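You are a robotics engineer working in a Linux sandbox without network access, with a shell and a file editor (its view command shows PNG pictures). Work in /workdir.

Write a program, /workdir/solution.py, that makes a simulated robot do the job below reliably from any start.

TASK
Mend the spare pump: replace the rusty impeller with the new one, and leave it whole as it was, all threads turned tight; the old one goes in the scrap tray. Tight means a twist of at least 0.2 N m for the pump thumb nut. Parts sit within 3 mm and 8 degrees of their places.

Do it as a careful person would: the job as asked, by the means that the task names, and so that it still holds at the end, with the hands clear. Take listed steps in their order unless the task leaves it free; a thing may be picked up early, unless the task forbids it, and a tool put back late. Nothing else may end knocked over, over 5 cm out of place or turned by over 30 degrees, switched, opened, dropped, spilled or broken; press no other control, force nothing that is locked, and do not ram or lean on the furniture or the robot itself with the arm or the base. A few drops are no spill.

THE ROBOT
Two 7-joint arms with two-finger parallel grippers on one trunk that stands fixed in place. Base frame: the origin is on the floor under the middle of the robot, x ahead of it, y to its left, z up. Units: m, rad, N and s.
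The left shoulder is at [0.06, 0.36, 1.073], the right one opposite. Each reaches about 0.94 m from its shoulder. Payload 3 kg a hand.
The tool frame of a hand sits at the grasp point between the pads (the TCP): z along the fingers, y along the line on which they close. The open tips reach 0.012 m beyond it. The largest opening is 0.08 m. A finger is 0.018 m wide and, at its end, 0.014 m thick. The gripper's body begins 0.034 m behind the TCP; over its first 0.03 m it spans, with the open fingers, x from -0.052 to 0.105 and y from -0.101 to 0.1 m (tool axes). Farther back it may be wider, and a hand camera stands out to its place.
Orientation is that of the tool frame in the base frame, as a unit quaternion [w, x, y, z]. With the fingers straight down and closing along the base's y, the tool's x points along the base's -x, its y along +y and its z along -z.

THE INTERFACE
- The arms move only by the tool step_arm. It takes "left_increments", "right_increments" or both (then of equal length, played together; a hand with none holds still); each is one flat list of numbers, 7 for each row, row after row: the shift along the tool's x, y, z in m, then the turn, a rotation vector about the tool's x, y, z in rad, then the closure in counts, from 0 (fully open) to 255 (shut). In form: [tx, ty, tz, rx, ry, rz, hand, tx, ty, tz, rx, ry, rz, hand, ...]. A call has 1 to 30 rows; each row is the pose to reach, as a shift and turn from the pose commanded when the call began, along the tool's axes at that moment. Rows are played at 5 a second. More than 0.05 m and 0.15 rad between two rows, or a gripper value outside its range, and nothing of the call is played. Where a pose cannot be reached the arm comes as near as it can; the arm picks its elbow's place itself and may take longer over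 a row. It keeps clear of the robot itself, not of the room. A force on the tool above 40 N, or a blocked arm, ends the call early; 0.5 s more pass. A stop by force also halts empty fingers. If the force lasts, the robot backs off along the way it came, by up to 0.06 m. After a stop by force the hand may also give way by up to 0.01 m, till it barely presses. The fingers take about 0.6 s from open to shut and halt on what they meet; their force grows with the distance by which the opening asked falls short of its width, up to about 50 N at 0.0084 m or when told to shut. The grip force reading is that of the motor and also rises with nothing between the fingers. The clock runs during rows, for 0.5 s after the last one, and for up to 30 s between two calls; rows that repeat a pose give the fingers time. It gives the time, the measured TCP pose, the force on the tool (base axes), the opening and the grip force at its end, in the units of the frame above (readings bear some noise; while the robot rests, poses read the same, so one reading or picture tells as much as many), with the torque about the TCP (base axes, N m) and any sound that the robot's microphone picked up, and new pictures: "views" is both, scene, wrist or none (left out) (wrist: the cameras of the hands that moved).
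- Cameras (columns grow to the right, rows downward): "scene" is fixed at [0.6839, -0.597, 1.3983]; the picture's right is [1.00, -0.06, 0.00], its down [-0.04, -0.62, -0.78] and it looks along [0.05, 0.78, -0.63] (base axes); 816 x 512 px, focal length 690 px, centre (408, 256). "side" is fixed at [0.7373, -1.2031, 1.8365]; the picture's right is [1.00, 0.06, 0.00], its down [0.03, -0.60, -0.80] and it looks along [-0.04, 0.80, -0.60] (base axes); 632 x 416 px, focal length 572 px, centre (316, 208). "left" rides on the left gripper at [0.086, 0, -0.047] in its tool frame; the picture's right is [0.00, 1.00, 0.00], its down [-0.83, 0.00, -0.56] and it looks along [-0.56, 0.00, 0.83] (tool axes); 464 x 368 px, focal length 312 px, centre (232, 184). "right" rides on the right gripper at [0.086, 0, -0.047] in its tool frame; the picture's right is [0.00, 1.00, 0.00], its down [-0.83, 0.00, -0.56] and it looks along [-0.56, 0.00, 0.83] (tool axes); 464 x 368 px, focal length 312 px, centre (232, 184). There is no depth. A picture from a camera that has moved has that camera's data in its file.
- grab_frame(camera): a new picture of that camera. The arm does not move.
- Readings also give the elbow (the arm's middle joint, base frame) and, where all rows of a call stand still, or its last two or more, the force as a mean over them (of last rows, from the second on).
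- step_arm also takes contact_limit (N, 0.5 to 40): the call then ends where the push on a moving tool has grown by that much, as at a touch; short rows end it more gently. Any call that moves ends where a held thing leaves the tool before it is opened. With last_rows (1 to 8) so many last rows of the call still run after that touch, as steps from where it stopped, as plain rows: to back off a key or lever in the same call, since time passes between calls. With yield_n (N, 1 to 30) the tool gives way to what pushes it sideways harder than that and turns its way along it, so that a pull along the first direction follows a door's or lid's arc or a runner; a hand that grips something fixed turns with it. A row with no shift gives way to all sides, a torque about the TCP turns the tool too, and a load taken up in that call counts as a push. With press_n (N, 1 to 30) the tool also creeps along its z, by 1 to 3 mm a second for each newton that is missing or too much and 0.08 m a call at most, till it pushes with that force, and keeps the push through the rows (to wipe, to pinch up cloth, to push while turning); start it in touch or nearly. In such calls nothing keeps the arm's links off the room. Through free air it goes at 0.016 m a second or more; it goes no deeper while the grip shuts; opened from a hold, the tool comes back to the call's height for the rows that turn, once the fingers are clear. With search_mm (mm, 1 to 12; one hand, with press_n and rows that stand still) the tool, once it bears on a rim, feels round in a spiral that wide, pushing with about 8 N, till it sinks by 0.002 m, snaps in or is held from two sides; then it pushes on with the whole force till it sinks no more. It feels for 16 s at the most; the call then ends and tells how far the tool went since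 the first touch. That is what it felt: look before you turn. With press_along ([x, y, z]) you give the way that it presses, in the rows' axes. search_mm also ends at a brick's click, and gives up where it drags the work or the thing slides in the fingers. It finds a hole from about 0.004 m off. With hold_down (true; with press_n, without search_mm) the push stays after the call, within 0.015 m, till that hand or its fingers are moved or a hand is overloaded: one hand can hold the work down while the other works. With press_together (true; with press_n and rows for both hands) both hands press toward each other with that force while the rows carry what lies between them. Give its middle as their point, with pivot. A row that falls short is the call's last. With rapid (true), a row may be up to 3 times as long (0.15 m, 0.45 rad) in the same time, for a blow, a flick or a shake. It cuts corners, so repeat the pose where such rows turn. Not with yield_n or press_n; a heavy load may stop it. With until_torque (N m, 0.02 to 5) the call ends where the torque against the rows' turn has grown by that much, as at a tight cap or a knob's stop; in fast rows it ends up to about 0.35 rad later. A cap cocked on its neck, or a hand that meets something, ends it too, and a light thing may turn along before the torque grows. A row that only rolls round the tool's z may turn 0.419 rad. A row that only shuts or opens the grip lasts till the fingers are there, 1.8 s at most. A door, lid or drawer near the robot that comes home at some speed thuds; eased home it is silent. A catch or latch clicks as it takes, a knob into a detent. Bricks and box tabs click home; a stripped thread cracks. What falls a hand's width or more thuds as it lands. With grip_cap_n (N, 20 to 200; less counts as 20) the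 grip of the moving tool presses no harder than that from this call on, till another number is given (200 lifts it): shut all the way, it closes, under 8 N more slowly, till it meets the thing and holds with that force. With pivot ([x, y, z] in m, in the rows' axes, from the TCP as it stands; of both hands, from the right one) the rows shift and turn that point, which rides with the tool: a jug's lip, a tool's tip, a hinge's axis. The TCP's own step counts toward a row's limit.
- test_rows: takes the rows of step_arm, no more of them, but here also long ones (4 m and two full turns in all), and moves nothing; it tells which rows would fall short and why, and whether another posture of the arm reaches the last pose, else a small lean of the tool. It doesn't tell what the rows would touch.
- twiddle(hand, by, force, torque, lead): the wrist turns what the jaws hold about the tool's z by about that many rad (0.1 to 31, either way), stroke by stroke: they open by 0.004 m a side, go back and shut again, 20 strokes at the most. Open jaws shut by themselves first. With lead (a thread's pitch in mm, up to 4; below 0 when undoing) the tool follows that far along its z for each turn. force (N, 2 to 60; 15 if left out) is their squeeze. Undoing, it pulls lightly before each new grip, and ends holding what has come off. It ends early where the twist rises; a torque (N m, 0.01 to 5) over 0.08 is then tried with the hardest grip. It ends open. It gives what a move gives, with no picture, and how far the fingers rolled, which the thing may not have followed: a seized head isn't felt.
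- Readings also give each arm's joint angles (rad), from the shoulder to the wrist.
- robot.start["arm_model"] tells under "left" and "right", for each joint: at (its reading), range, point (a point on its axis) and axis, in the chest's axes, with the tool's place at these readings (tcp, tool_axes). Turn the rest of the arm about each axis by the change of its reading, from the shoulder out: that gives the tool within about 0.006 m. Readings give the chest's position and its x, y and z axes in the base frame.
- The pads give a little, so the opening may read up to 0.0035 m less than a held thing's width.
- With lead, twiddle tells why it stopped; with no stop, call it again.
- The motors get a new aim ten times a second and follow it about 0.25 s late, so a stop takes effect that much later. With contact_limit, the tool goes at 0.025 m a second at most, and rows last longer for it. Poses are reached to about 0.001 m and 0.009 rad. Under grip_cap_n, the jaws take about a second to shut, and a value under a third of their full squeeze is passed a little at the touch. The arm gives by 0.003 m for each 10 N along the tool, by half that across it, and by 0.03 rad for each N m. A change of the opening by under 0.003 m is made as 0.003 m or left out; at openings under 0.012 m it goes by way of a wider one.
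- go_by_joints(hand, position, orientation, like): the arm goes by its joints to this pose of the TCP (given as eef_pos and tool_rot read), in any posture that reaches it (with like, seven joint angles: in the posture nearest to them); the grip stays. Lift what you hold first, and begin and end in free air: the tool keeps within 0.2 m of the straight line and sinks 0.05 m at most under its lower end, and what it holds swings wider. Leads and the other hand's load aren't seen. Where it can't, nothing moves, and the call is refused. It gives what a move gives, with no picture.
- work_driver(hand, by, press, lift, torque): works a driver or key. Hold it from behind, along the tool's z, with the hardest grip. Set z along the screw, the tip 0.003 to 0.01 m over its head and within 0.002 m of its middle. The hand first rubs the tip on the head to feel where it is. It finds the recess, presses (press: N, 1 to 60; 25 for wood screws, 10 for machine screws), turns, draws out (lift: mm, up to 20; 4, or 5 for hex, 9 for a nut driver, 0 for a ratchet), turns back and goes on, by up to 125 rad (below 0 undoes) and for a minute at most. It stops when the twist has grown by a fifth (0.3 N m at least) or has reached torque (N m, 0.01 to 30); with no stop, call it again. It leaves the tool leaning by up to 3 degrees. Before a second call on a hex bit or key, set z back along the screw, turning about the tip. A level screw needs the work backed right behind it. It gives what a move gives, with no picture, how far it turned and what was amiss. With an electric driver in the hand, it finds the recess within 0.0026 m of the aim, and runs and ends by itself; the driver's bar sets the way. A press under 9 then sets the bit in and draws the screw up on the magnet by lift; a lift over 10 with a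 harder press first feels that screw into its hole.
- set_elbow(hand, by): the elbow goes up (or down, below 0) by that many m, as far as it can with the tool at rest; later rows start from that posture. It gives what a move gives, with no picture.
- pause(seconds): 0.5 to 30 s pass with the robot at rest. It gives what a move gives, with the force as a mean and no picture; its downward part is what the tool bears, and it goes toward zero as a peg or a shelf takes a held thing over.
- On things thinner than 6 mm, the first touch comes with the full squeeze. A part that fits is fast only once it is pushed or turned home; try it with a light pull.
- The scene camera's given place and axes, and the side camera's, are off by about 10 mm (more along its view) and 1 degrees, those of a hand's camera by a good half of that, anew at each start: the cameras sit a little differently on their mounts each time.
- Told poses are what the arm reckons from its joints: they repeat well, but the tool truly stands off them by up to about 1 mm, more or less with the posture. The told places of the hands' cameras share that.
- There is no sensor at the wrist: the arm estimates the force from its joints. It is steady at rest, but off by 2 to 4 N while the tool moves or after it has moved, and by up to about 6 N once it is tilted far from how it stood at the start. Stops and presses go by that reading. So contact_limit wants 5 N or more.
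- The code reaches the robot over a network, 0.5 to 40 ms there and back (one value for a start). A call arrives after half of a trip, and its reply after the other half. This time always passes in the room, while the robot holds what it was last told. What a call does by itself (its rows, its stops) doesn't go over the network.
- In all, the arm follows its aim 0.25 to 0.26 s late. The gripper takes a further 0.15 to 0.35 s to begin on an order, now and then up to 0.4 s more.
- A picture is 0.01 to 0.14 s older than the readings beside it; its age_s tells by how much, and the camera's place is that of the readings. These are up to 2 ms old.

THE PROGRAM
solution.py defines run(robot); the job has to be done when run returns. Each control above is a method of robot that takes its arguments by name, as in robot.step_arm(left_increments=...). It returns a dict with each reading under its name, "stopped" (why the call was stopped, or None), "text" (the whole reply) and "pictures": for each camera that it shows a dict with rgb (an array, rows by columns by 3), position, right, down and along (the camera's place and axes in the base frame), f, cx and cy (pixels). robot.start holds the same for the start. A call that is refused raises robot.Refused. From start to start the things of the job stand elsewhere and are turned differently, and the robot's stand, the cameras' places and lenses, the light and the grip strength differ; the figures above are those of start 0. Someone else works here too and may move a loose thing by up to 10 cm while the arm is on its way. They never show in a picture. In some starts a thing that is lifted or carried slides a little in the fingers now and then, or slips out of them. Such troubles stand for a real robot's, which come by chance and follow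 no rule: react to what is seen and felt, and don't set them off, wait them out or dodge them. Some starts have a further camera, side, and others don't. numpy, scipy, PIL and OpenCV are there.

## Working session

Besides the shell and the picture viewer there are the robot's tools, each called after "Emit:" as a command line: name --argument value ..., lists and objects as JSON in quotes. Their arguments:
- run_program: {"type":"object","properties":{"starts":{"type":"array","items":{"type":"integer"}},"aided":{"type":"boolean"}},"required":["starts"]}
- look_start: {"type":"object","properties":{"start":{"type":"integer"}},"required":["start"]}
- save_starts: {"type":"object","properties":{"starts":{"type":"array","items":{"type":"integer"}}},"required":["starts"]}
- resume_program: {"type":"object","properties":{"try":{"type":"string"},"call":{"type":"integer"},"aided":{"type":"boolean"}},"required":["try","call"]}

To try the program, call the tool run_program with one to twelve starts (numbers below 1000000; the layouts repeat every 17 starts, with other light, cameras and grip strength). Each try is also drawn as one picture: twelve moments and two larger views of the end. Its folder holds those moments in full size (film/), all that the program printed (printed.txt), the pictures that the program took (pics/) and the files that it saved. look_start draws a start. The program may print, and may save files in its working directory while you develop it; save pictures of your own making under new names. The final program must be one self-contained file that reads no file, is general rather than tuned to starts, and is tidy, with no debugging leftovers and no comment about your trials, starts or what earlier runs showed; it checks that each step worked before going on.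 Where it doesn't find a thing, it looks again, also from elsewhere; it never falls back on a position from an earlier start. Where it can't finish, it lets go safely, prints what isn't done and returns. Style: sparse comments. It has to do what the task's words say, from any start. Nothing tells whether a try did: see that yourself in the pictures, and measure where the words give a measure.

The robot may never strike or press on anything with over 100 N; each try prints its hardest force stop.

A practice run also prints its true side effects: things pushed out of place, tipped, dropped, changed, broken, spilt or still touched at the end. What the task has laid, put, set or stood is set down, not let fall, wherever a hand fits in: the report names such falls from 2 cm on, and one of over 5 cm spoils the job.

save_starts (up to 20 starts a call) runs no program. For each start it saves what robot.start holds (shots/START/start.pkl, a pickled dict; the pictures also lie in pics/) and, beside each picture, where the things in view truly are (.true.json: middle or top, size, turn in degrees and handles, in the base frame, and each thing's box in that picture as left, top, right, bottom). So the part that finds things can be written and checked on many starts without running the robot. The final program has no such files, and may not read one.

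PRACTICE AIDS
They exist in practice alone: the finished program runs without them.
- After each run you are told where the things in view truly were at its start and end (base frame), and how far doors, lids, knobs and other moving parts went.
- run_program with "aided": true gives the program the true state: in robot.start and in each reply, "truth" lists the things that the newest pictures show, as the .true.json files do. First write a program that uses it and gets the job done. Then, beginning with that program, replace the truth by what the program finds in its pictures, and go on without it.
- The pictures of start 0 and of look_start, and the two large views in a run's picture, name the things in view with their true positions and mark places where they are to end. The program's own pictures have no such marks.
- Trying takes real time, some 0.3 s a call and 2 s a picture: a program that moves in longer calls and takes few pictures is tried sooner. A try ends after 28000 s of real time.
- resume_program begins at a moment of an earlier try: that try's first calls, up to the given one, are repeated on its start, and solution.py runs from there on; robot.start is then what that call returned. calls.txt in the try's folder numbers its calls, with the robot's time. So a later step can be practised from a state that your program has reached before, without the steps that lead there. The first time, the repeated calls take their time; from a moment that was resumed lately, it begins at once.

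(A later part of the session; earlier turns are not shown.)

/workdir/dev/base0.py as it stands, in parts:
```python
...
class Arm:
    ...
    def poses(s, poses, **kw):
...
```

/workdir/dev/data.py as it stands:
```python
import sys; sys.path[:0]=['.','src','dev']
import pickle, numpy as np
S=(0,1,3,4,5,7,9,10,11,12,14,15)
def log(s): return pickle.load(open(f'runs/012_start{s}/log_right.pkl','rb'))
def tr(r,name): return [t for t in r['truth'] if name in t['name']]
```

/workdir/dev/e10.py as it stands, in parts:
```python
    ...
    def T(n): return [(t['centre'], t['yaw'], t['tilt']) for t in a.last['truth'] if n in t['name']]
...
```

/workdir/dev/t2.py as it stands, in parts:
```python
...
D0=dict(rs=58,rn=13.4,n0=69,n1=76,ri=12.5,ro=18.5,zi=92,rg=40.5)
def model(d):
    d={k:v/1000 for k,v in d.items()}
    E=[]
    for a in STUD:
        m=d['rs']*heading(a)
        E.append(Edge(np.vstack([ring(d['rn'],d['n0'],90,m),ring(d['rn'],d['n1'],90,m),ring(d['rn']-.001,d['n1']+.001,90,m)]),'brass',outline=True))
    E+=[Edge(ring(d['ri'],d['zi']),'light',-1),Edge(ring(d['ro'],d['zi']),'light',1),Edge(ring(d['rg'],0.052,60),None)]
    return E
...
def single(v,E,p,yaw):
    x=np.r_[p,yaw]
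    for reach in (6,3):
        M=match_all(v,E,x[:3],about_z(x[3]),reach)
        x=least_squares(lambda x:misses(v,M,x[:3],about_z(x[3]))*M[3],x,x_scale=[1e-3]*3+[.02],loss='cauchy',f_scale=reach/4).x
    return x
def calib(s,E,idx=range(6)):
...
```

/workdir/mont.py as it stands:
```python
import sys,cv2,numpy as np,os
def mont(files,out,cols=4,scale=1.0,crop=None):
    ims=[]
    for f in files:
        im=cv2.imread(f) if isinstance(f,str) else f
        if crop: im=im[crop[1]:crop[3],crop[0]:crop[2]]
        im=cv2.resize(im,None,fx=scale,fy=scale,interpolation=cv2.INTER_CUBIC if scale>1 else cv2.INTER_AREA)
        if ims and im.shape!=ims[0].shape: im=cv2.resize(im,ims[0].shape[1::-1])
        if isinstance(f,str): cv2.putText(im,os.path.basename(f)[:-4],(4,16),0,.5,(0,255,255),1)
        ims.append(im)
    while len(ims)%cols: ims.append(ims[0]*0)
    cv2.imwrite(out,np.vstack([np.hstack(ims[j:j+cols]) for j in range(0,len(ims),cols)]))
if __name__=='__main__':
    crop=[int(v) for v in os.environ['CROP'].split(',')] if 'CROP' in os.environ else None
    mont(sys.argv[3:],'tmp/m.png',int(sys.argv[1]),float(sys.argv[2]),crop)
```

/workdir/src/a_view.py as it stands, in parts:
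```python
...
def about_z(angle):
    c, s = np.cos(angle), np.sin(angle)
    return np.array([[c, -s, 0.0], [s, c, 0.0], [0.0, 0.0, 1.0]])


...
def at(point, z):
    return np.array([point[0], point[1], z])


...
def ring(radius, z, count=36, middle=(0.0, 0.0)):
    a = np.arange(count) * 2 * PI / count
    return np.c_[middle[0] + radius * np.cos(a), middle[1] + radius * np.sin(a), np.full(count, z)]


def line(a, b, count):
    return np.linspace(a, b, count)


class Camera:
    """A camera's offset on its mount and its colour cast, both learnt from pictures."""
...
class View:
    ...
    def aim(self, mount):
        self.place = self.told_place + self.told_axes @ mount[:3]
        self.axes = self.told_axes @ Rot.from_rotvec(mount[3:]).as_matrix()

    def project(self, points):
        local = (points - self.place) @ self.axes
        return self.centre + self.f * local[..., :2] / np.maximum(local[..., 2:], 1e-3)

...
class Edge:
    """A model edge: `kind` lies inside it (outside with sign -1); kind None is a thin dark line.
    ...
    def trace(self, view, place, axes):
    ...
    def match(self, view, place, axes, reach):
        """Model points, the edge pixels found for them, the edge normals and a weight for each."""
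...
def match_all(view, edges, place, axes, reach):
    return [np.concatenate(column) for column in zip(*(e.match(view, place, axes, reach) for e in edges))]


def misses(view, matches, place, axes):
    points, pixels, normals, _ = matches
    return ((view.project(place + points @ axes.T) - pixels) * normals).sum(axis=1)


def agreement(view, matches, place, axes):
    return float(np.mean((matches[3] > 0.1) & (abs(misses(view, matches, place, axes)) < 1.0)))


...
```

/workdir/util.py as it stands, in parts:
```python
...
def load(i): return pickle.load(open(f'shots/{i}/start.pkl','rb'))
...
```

View /workdir/tmp/m.png

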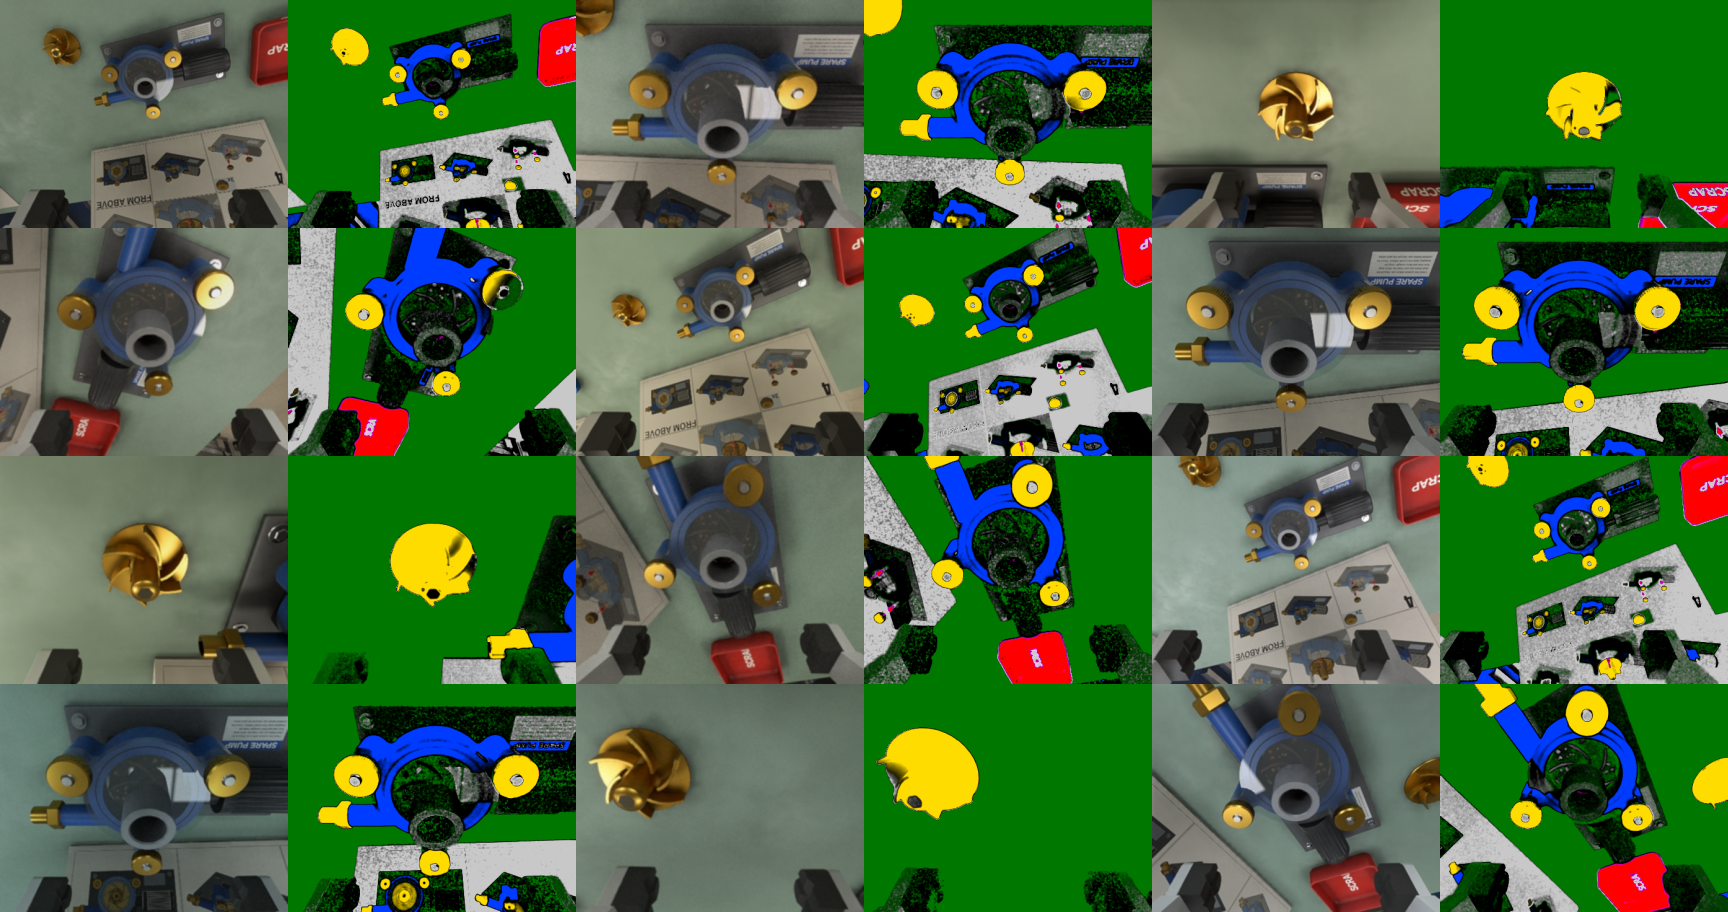

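```bash
cd /workdir && time python3 dev/t2.py
```

```text
0 [-2.5 -3.2  3.4] [ 0.02  0.07 -0.19] [ 0.3 -0.5] 0.34 [0.84, 0.63, 0.58, 0.6, 0.61, 0.57] [ 0.07  0.26 -1.02  1.38]
1 [-1.5 -0.2  0. ] [-0.68  0.35 -1.32] [ 0.9 -0.1] 1.09 [0.82, 0.63, 0.6, 0.57, 0.59, 0.54] [-0.09 -0.5  -0.96  1.36]
3 [-2.1 -1.4 -7.2] [0.16 0.18 0.03] [-0.9 -0.1] -0.18 [0.74, 0.63, 0.58, 0.62, 0.62, 0.59] [-0.1  -0.74 -0.82  1.31]
4 [ -0.3   0.4 -17.2] [ 0.08  0.13 -0.45] [0.  0.2] 0.51 [0.77, 0.7, 0.58, 0.61, 0.6, 0.61] [-0.05 -0.86 -0.81  1.11]
5 [-4.6 -0.3  2.3] [-0.56  0.22 -0.32] [-0.1 -0.2] 0.6 [0.68, 0.65, 0.56, 0.5, 0.56, 0.54] [-0.03 -0.45 -0.95  1.4 ]
7 [-2.   2.9 14.1] [-0.12 -0.29 -0.2 ] [0.3 0.4] 0.34 [0.79, 0.64, 0.59, 0.51, 0.54, 0.51] [-0.01 -0.17 -1.01  1.42]
9 [3.8 4.  3.7] [ 0.19  0.   -0.13] [ 0.2 -0.4] 0.06 [0.9, 0.69, 0.59, 0.54, 0.65, 0.53] [-0.04  0.04 -0.96  1.33]
10 [-1.5 -1.9 10.3] [-0.    0.05  0.04] [1.3 0.1] -0.12 [0.7, 0.59, 0.56, 0.64, 0.6, 0.53] [-0.05 -0.11 -0.97  1.44]
11 [-1.7  5.1 -3.4] [ 0.05 -0.29  0.83] [ 0.4 -0.5] -0.57 [0.7, 0.6, 0.55, 0.56, 0.56, 0.57] [-0.18 -0.69 -0.78  1.37]
12 [ 9.3  2.4 -3.7] [-0.36  0.41 -0.37] [-0.5  0.3] 0.23 [0.79, 0.71, 0.6, 0.58, 0.64, 0.51] [-0.12 -0.45 -0.9   1.31]
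14 [-4.1 -5.7  2.7] [-0.62  0.35 -0.13] [ 0.7 -0.3] 0.25 [0.77, 0.6, 0.59, 0.61, 0.64, 0.56] [-0.02 -0.21 -0.89  1.34]
15 [-3.8  2.9 13.6] [-0.33  0.13 -1.26] [-0.3 -0.4] 0.16 [0.7, 0.62, 0.57, 0.48, 0.56, 0.46] [-0.12 -0.49 -0.89  1.47]
real	0m3.393s
user	0m5.298s
sys	0m0.228s
```

View /workdir/tmp/m.png

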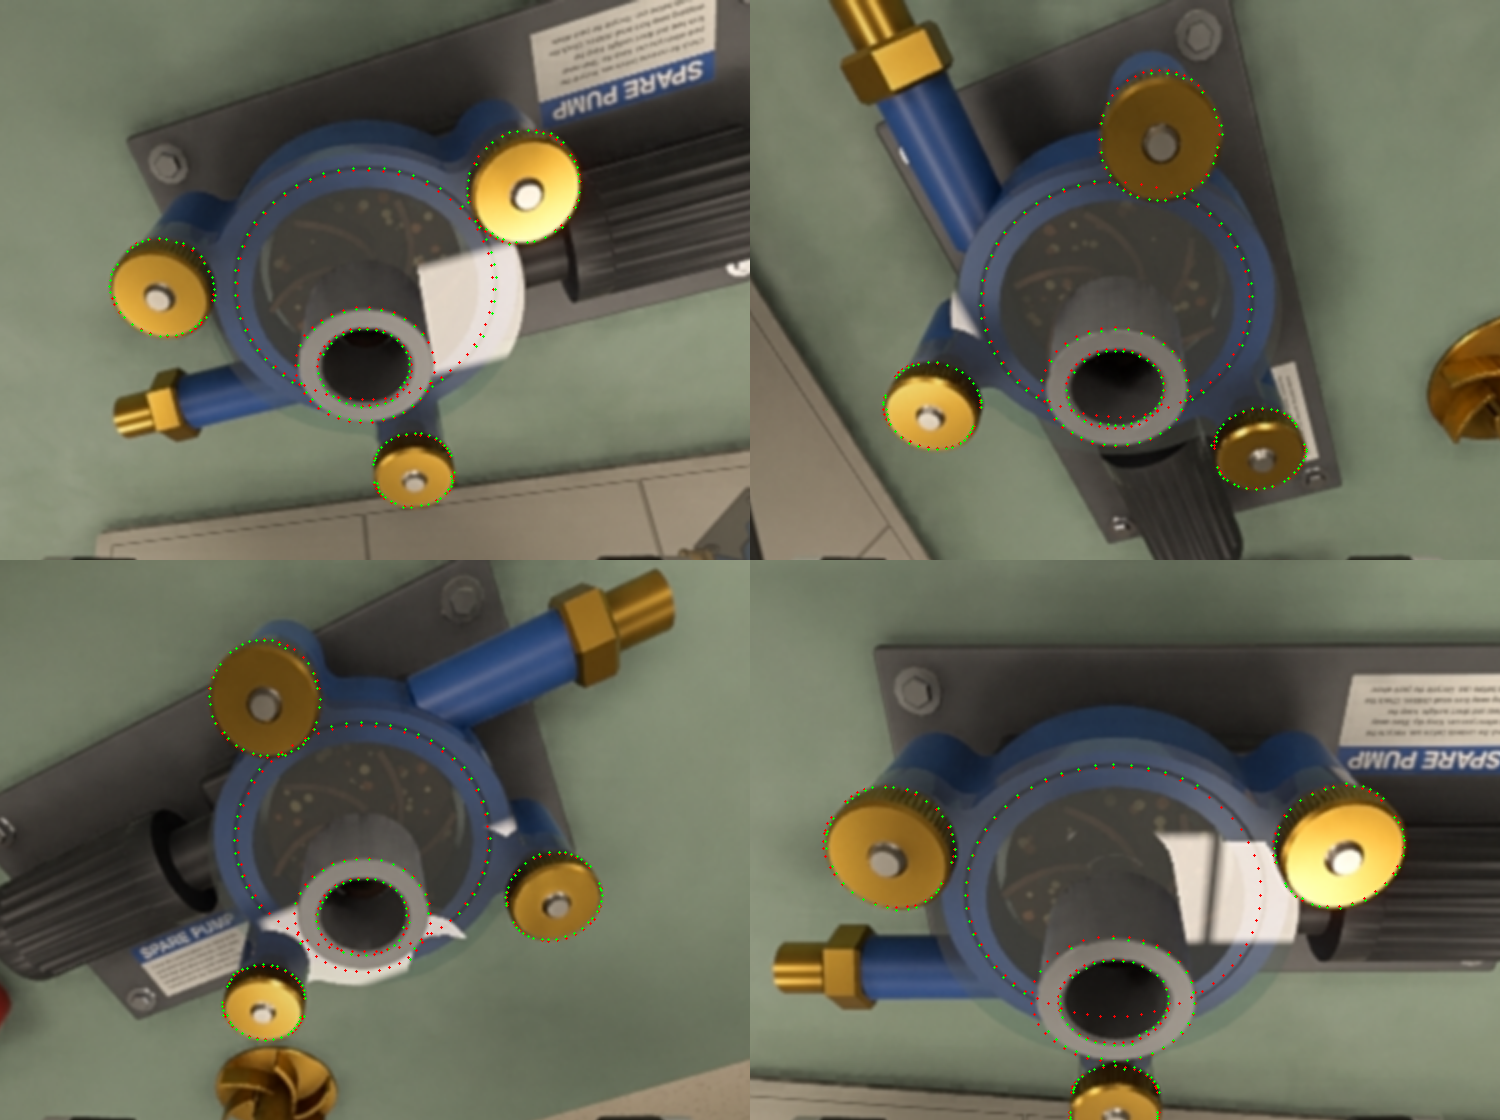

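```bash
cd /workdir && cat > dev/t3.py <<'E'
from t2 import *
d=dict(D0); d.update(ri=12.2,ro=18,rg=41.3)
keys=list(d)
for it in range(3):
    E=model(d); C=[calib(s,E) for s in S]
    # joint linear step
    rowsA=[];H=np.zeros((len(keys),)*2); g=np.zeros(len(keys))
    for L,cam,V,Ms,P,yaw,_,_ in C:
        def res(x,E):
            out=[]
            for v,M in zip(V,Ms):
                v.aim(x[:6]); pl=np.r_[x[6:8],.74]; A=about_z(x[8])
                px=np.concatenate([e.trace(v,pl,A)[1] for e in E]); out.append(((px-M[1])*M[2]).sum(1)*M[3])
            return np.concatenate(out)
        x=np.r_[cam.mount,P[:2],yaw]; r=res(x,E); w=1/np.sqrt(1+(r/.5)**2)
        Jx=np.array([(res(x+1e-5*e,E)-r)/1e-5 for e in np.eye(9)]).T*w[:,None]
        Jd=np.array([(res(x,model({**d,k:d[k]+.01}))-r)/.01 for k in keys]).T*w[:,None]
        Jd-=Jx@np.linalg.lstsq(Jx,Jd,rcond=None)[0]
        H+=Jd.T@Jd; g+=Jd.T@(r*w); res(x,E)
    st=-np.linalg.solve(H,g)
    d={k:round(d[k]+v,2) for k,v in zip(keys,st)}; print(d)
out={}
for s,(L,cam,V,Ms,P,yaw,dp,dy) in zip(S,C):
    print(s,(cam.mount[:3]*1000).round(1),np.degrees(cam.mount[3:]).round(2),(dp[:2]*1000).round(1),np.degrees(dy).round(2),[round(agreement(v,M,P,about_z(yaw)),2) for v,M in zip(V,Ms)], [np.round((single(v,E,P,yaw)[:3]-P)*1000,1).tolist() for v in V[1::2]])
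    out[s]=(cam.mount,cam.cast,P,yaw)
pickle.dump(out,open('tmp/calib.pkl','wb'))
def ortho(v,P,yaw,z,xr,yr,res=.0004):
    X,Y=np.meshgrid(np.arange(*xr,res),np.arange(yr[1],yr[0],-res))
    G=P+np.stack([X,Y,X*0+z],-1)@about_z(yaw).T
    im=cv2.remap(v.rgb[...,::-1].astype(np.uint8),v.project(G).astype(np.float32),None,cv2.INTER_CUBIC)
    for x in np.arange(np.ceil(xr[0]/.02)*.02,xr[1],.02):
        for y in np.arange(np.ceil(yr[0]/.02)*.02,yr[1],.02):
            cv2.circle(im,(int((x-xr[0])/res),int((yr[1]-y)/res)),4 if abs(x)+abs(y)<1e-6 else 1,(0,0,255),-1)
    return im
L,cam,V,Ms,P,yaw,_,_=C[1]
mont([ortho(V[k],P,yaw,z,(-.2,.14),(-.1,.1)) for k,z in ((0,.006),(0,.035),(2,.035),(4,.035))],'tmp/m.png',2,1)
E
python3 dev/t3.py
```

```text
{'rs': np.float64(57.98), 'rn': np.float64(13.38), 'n0': np.float64(68.6), 'n1': np.float64(75.82), 'ri': np.float64(12.05), 'ro': np.float64(17.97), 'zi': np.float64(91.72), 'rg': np.float64(41.35)}
{'rs': np.float64(57.98), 'rn': np.float64(13.37), 'n0': np.float64(68.44), 'n1': np.float64(75.79), 'ri': np.float64(11.9), 'ro': np.float64(17.97), 'zi': np.float64(91.55), 'rg': np.float64(41.37)}
{'rs': np.float64(57.99), 'rn': np.float64(13.36), 'n0': np.float64(68.37), 'n1': np.float64(75.79), 'ri': np.float64(11.81), 'ro': np.float64(17.98), 'zi': np.float64(91.45), 'rg': np.float64(41.38)}
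0 [-2.8 -2.4  3.5] [ 0.24  0.18 -0.4 ] [ 0.2 -0.4] 0.51 [0.9, 0.9, 0.89, 0.9, 0.81, 0.83] [[0.1, 0.0, 0.1], [-0.1, 0.1, -0.2], [-0.1, -0.0, 0.3]]
1 [-1.6  0.  -0.2] [-0.56  0.31 -0.99] [ 0.9 -0.1] 0.75 [0.9, 0.9, 0.92, 0.84, 0.84, 0.8] [[0.4, 0.2, 0.3], [-0.2, 0.3, -0.4], [-0.2, -0.2, 0.1]]
3 [-2.3 -0.9 -7.1] [ 0.32  0.26 -0.11] [-1.  -0.1] -0.01 [0.88, 0.89, 0.83, 0.83, 0.85, 0.82] [[0.0, -0.1, -0.3], [-0.1, -0.0, -0.2], [0.1, -0.0, -0.0]]
4 [ -0.6   0.5 -17.3] [0.17 0.14 0.  ] [0.1 0.3] 0.09 [0.87, 0.95, 0.85, 0.89, 0.78, 0.87] [[0.0, -0.1, -0.1], [-0.2, 0.2, -0.2], [0.1, 0.1, 0.0]]
5 [-4.4  0.   2.5] [-0.44  0.15 -0.05] [-0.1 -0.2] 0.35 [0.75, 0.92, 0.77, 0.82, 0.83, 0.83] [[0.0, 0.1, 0.0], [0.0, -0.1, 0.0], [0.1, 0.0, -0.0]]
7 [-2.1  3.3 14.4] [ 0.02 -0.23 -0.16] [0.2 0.6] 0.28 [0.92, 0.94, 0.87, 0.79, 0.86, 0.83] [[-0.1, 0.1, -0.0], [0.2, 0.1, 0.0], [-0.2, 0.0, 0.2]]
9 [3.6 4.7 3.6] [ 0.38  0.1  -0.43] [ 0.2 -0.3] 0.3 [0.92, 0.99, 0.92, 0.87, 0.89, 0.85] [[0.2, 0.0, 0.1], [0.0, 0.2, -0.1], [-0.2, -0.1, 0.2]]
10 [-1.4 -1.5 10.6] [0.15 0.04 0.16] [1.2 0.1] -0.23 [0.85, 0.88, 0.81, 0.83, 0.86, 0.79] [[-0.1, 0.1, -0.1], [-0.0, 0.0, -0.1], [-0.0, -0.0, 0.3]]
11 [-2.2  5.6 -3.2] [ 0.21 -0.14  0.6 ] [ 0.3 -0.4] -0.28 [0.81, 0.93, 0.79, 0.84, 0.8, 0.81] [[0.1, 0.1, 0.5], [-0.0, 0.1, -0.3], [-0.1, 0.0, 0.3]]
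12 [ 9.4  2.8 -3.7] [-0.24  0.32  0.25] [-0.6  0.5] -0.4 [0.93, 0.97, 0.88, 0.86, 0.85, 0.84] [[-0.3, 0.2, 0.6], [-0.2, 0.1, -0.4], [0.1, -0.1, 0.1]]
14 [-4.2 -5.1  2.9] [-0.43  0.34 -0.05] [ 0.6 -0.3] 0.16 [0.87, 0.93, 0.87, 0.85, 0.84, 0.81] [[0.1, -0.1, 0.2], [-0.2, 0.2, -0.4], [-0.2, -0.1, 0.2]]
15 [-4.1  3.3 13.9] [-0.19  0.17 -1.09] [-0.3 -0.4] 0.03 [0.85, 0.91, 0.77, 0.71, 0.84, 0.74] [[0.1, 0.0, -0.3], [0.2, -0.0, -0.1], [-0.2, -0.0, 0.2]]
```

View /workdir/tmp/m.png

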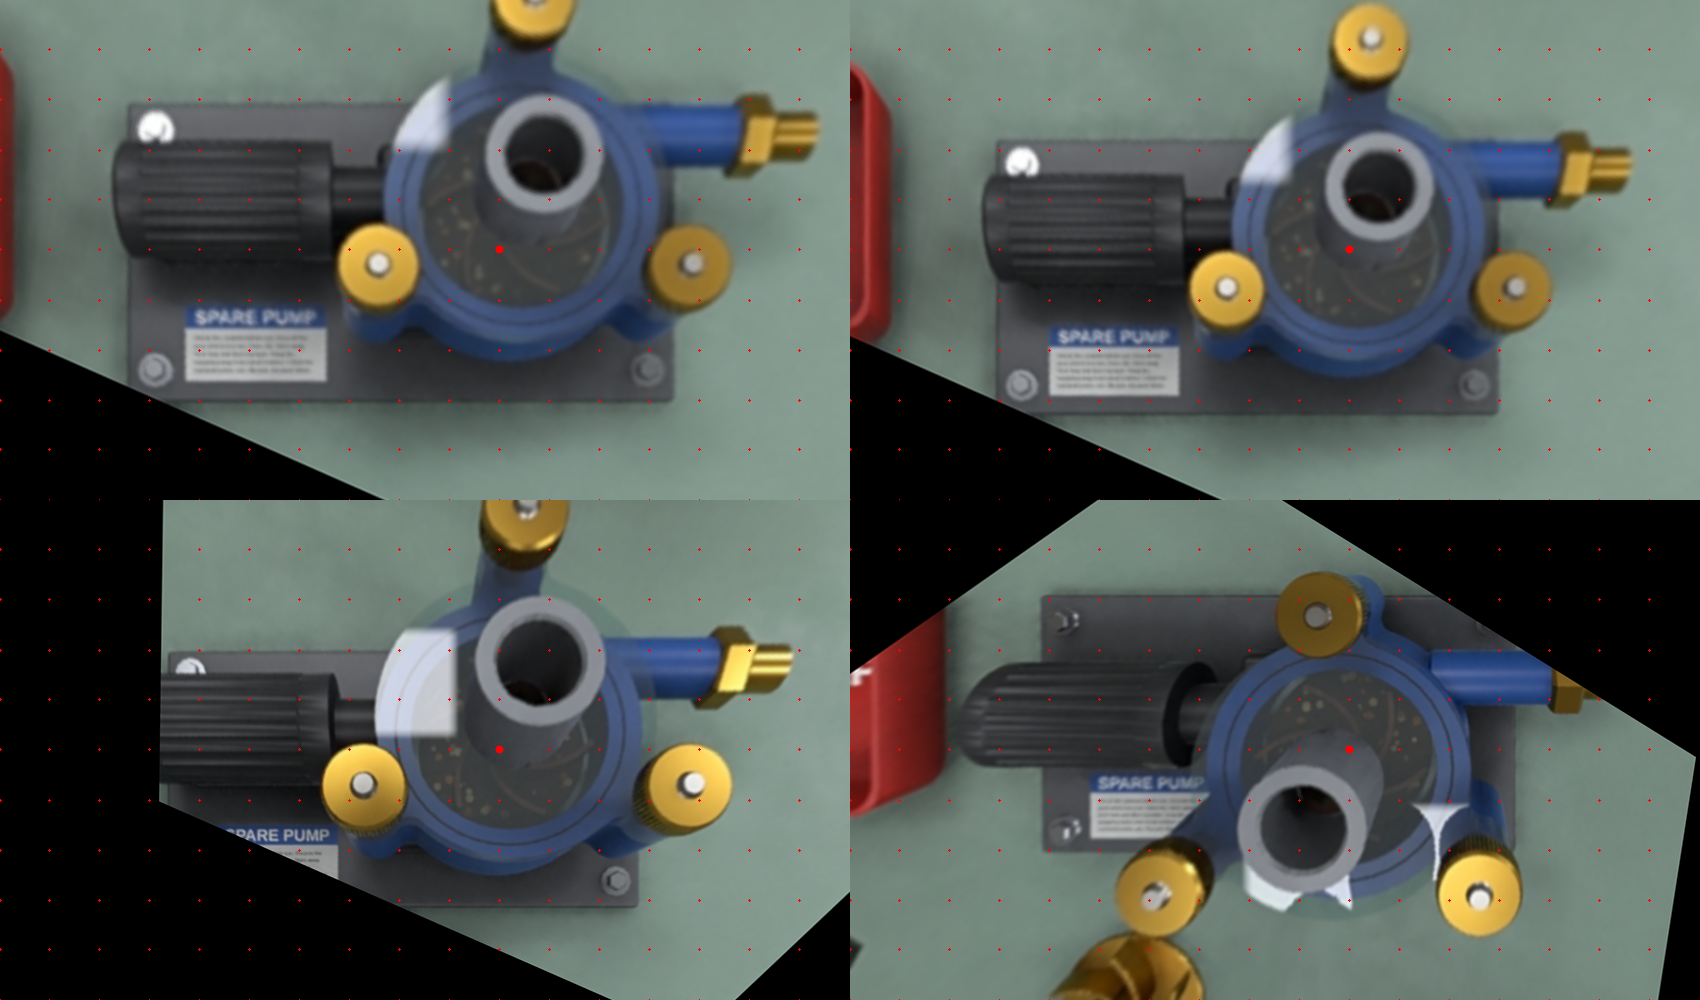

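```bash
cd /workdir && cat >> dev/data.py <<'E'
def camera(s):
    from a_view import Camera
    m,c,P,yaw=pickle.load(open('tmp/calib.pkl','rb'))[s]; cam=Camera(); cam.mount=m; cam.cast=c; return cam,P,yaw
def ortho(v,P,yaw,z,xr,yr,res=.0004,g=.02):
    import cv2
    from a_view import about_z
    X,Y=np.meshgrid(np.arange(*xr,res),np.arange(yr[1],yr[0],-res))
    G=P+np.stack([X,Y,X*0+z],-1)@about_z(yaw).T
    im=cv2.remap(v.rgb[...,::-1].astype(np.uint8),v.project(G).astype(np.float32),None,cv2.INTER_CUBIC)
    for x in np.arange(np.ceil(xr[0]/g)*g,xr[1],g):
        for y in np.arange(np.ceil(yr[0]/g)*g,yr[1],g):
            cv2.circle(im,(int((x-xr[0])/res),int((yr[1]-y)/res)),4 if abs(x)+abs(y)<1e-6 else 1,(0,0,255),-1)
    return im
E
cat > dev/t4.py <<'E'
from t2 import *
import t2
L=pickle.load(open('runs/003_start2/log.pkl','rb'))
print([(i,l[0], list(l[1]['pictures']), np.round(list(l[1]['pictures'].values())[0]['position'],2).tolist()) for i,l in enumerate(L)][:14])
ims=[]
for s in (1,4,9,12,14,3):
    L=log(s); cam,P,yaw=camera(s); v=View(L[7][1]['pictures']['right'],cam); t=tr(L[7][1],'new')[0]
    u=v.project(np.array(t['centre'])).astype(int)
    ims.append(cv2.resize(L[7][1]['pictures']['right']['rgb'][u[1]-75:u[1]+75,u[0]-75:u[0]+75,::-1],None,fx=3.6,fy=3.6,interpolation=cv2.INTER_CUBIC))
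mont(ims,'tmp/m.png',3,1)
E
python3 dev/t4.py
```

```text
[(0, 'pump', ['right'], [0.57, -0.1, 1.01]), (1, 'pump', ['right'], [0.6, -0.16, 0.96]), (2, 'pump', ['right'], [0.59, -0.06, 0.96]), (3, 'pump', ['right'], [0.58, -0.13, 0.92]), (4, 'imp', ['right'], [0.51, -0.24, 0.95]), (5, 'imp', ['right'], [0.51, -0.24, 0.87]), (6, 'imp', ['right'], [0.59, -0.21, 0.87]), (7, 'imp', ['right'], [0.59, -0.22, 0.85]), (8, 'nut', ['right'], [0.62, -0.22, 0.92]), (9, 'nut', ['right'], [0.62, -0.22, 0.88]), (10, 'nut', ['right'], [0.62, -0.22, 0.86]), (11, 'nut', ['scene'], [0.77, -0.79, 1.82]), (12, 'nut', ['right'], [0.62, -0.22, 0.86]), (13, 'tw', ['right'], [0.76, -0.14, 0.87])]
```

View /workdir/tmp/m.png

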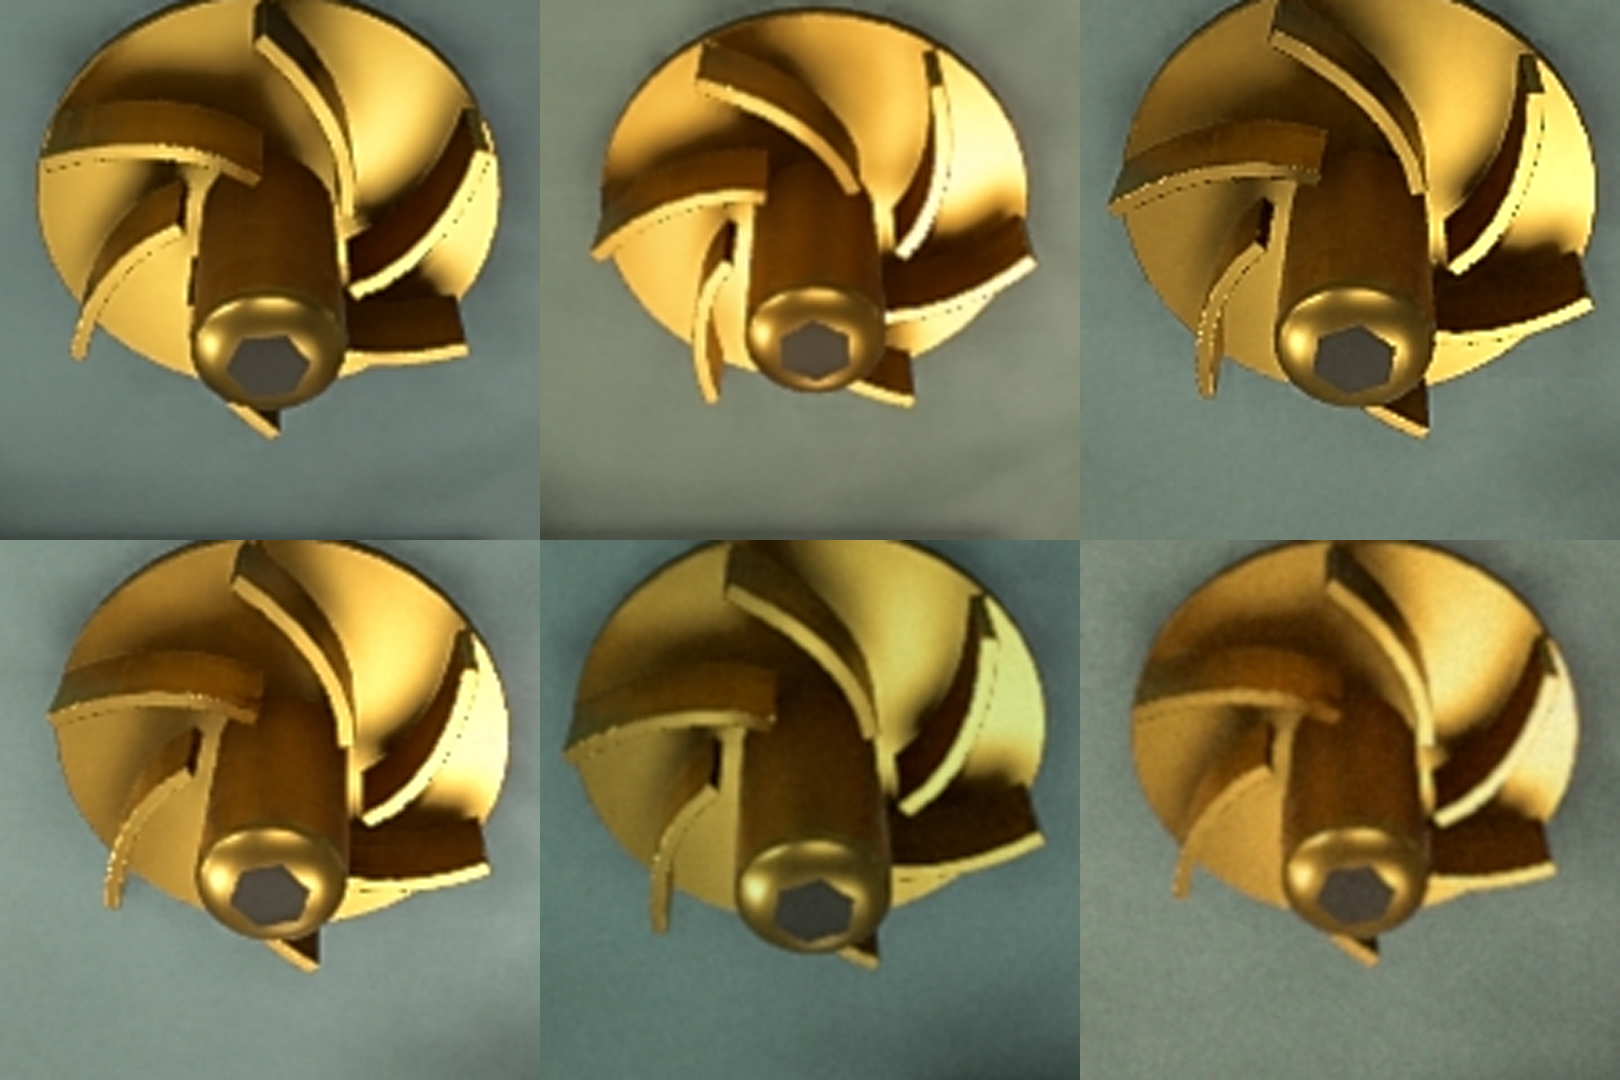

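```bash
cd /workdir && cat > dev/t5.py <<'E'
from t2 import *
def polygon(c,n): return np.vstack([line(a,b,n+2)[1:-1] for a,b in zip(c,np.roll(c,-1,0))])
def imodel(d):
    d={k:v/1000 for k,v in d.items()}
    return [Edge(np.vstack([ring(d['rd'],0.0005,120),ring(d['rd'],d['zd'],120)]),'brass',outline=True),Edge(polygon(ring(d['rh'],d['zh'],6),6),'brass',-1)]
d=dict(rd=32.8,zd=3,rh=5,zh=36)
def fit(v,E,p,yaw,reaches=(4,2)):
    x=np.r_[p[:2],yaw]; pl=lambda x:np.r_[x[:2],p[2]]
    for reach in reaches:
        M=match_all(v,E,pl(x),about_z(x[2]),reach)
        x=least_squares(lambda x:misses(v,M,pl(x),about_z(x[2]))*M[3],x,x_scale=[1e-3]*2+[.02],loss='cauchy',f_scale=reach/4).x
    return pl(x),x[2],M
if __name__=='__main__':
  acc={}; ims=[]; poses={}
  for s in S:
    L=log(s); cam,P,yaw=camera(s); E=imodel(d); o=[]
    for k,l in enumerate(L):
        if l[0]!='imp' or l[2]['right_eef_pos'][2]>.87: continue
        v=View(l[1]['pictures']['right'],cam); t=tr(l[1],'new')
        if not t: continue
        t=t[0]; p0=at(t['centre'],.74); y0=np.radians(t['yaw'])
        p,y,M=fit(v,E,p0,y0)
        off=[np.median(-misses(v,m,p,about_z(y))[m[3]>.3]).round(2) for m in (e.match(v,p,about_z(y),2) for e in E)]
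        o.append((((p-p0)[:2]*1000).round(1).tolist(),float(np.degrees(y-y0).round(1)),[float(x) for x in off])); poses[s,k]=(p,y0)
        for z in (.003,.012,.014,.016,.018,.036):
            im=ortho(v,p,y0,z,(-.04,.04),(-.04,.04),.00015,.01).astype(float)
            acc.setdefault(z,[]).extend(cv2.warpAffine(im,cv2.getRotationMatrix2D((.04/.00015,)*2,60*j,1),im.shape[1::-1]) for j in range(6))
    print(s,o)
  pickle.dump(poses,open('tmp/imp.pkl','wb'))
  ims=[np.mean(a,0).astype(np.uint8) for a in acc.values()]
  for im in ims:
    for x in range(-3,4):
        for y in range(-3,4): cv2.circle(im,(int((x+4)/.015),int((4-y)/.015)),2,(255,0,0),-1)
  mont(ims,'tmp/m.png',3,1)
E
python3 dev/t5.py
```

```text
bash:  2485 Killed                     python3 dev/t5.py
```

View /workdir/tmp/m.png

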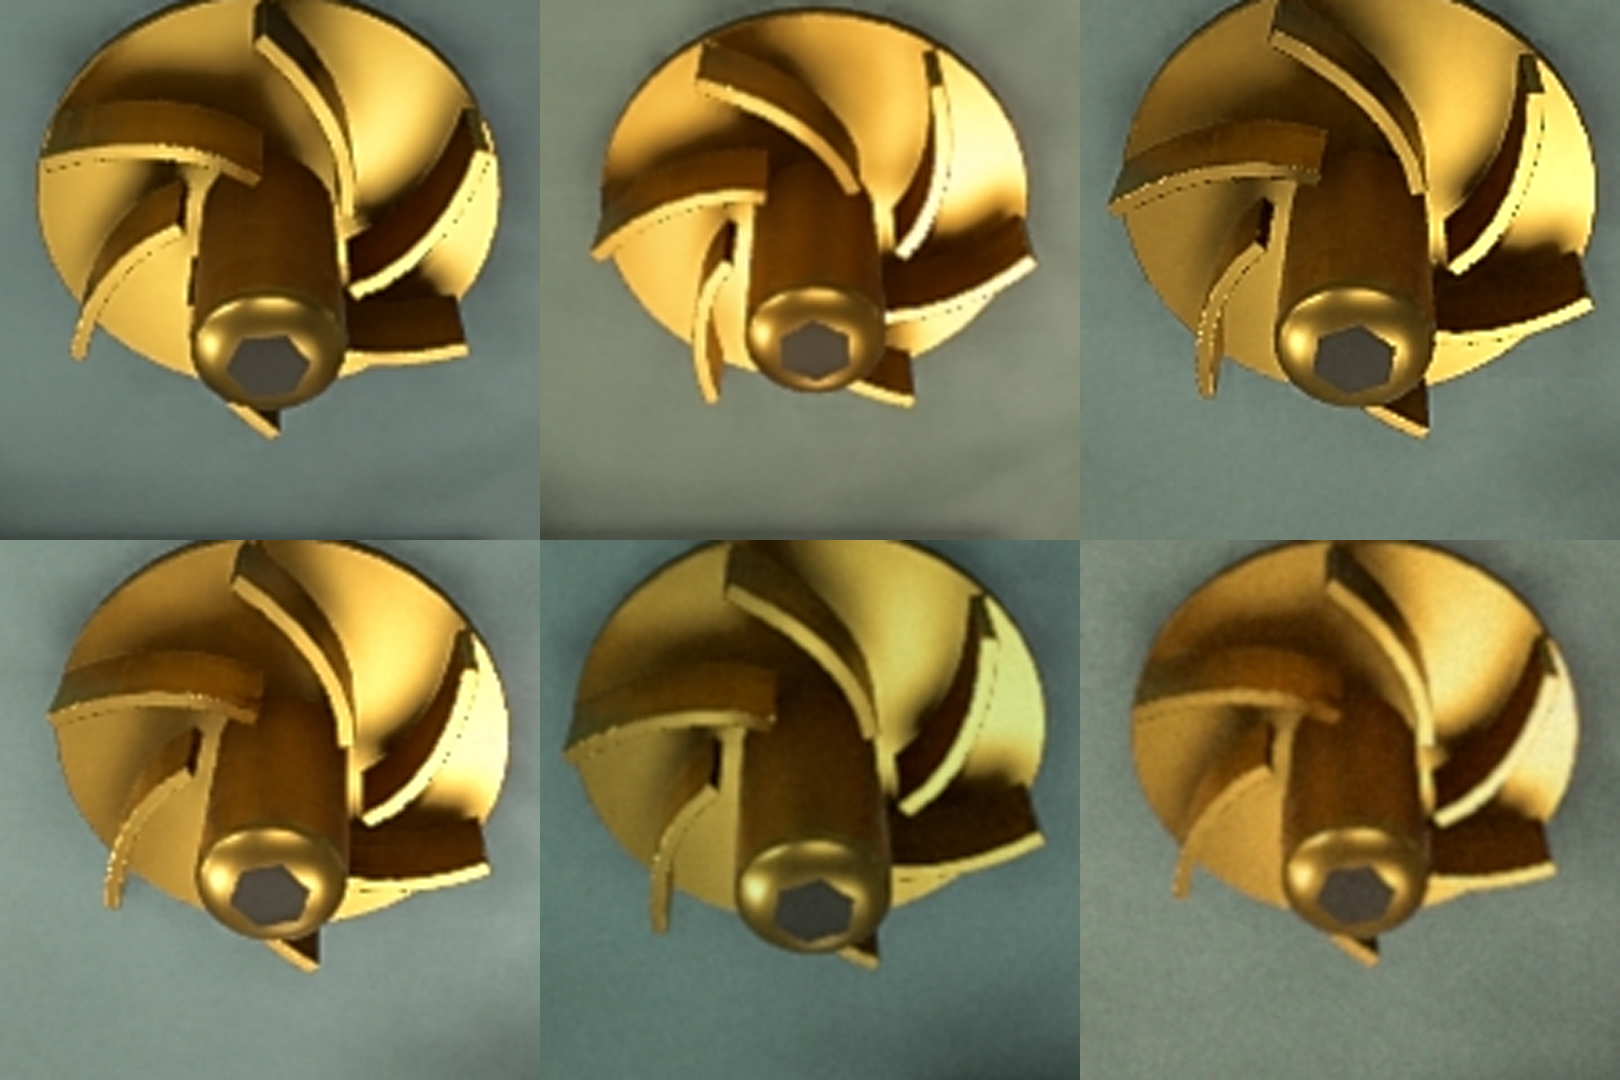

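```bash
cd /workdir && sed -i 's/acc.setdefault(z,\[\]).extend(\(.*\))$/acc[z]=acc.get(z,0)+sum(\1)/; s/ims=\[np.mean(a,0).astype(np.uint8) for a in acc.values()\]/ims=[(a\/6\/len(poses)).astype(np.uint8) for a in acc.values()]/; s/for z in (.003,.012,.014,.016,.018,.036)/for z in (.014,.016,.036)/' dev/t5.py && python3 dev/t5.py
```

```text
0 [([0.1, -0.5], 1.0, [0.08, 0.33]), ([-0.0, -0.3], -1.2, [-0.07, 0.11])]
1 [([0.8, -0.3], 7.1, [-0.07, 0.12]), ([1.2, -0.8], 8.1, [-0.04, 0.09])]
3 [([-0.4, -0.2], 11.5, [-0.03, -0.14]), ([-0.5, -0.3], -9.7, [-0.12, -0.11])]
4 [([-0.1, 0.2], 5.6, [-0.3, 0.11]), ([-0.0, -0.1], 9.8, [-0.15, 0.31])]
5 [([-0.1, 0.1], 3.3, [-0.08, 0.23]), ([0.3, -0.7], 6.5, [-0.15, 0.1])]
7 [([0.7, 0.9], -0.3, [0.01, 0.23]), ([0.5, -0.0], 0.5, [0.1, 0.11])]
9 [([-0.4, -0.1], 2.7, [-0.03, 0.09]), ([0.4, 0.2], -2.8, [0.0, 0.08])]
10 [([0.4, -0.5], -3.9, [-0.08, 0.13]), ([1.2, 0.4], -1.3, [-0.08, 0.01])]
11 [([0.2, -0.4], 7.0, [-0.19, 0.04]), ([-0.2, -0.9], 11.9, [-0.34, -0.09])]
12 [([-0.7, 0.4], 10.1, [-0.09, 0.12]), ([-0.3, 0.5], -1.2, [0.07, 0.12])]
14 [([0.2, -0.2], 1.8, [-0.08, 0.18]), ([-0.0, 0.0], -1.1, [-0.03, 0.1])]
15 [([-0.3, 0.8], 5.9, [0.04, 0.37]), ([-0.1, -0.4], 6.7, [-0.15, -0.05]), ([0.2, 0.1], -11.4, [-0.26, -0.28])]
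```

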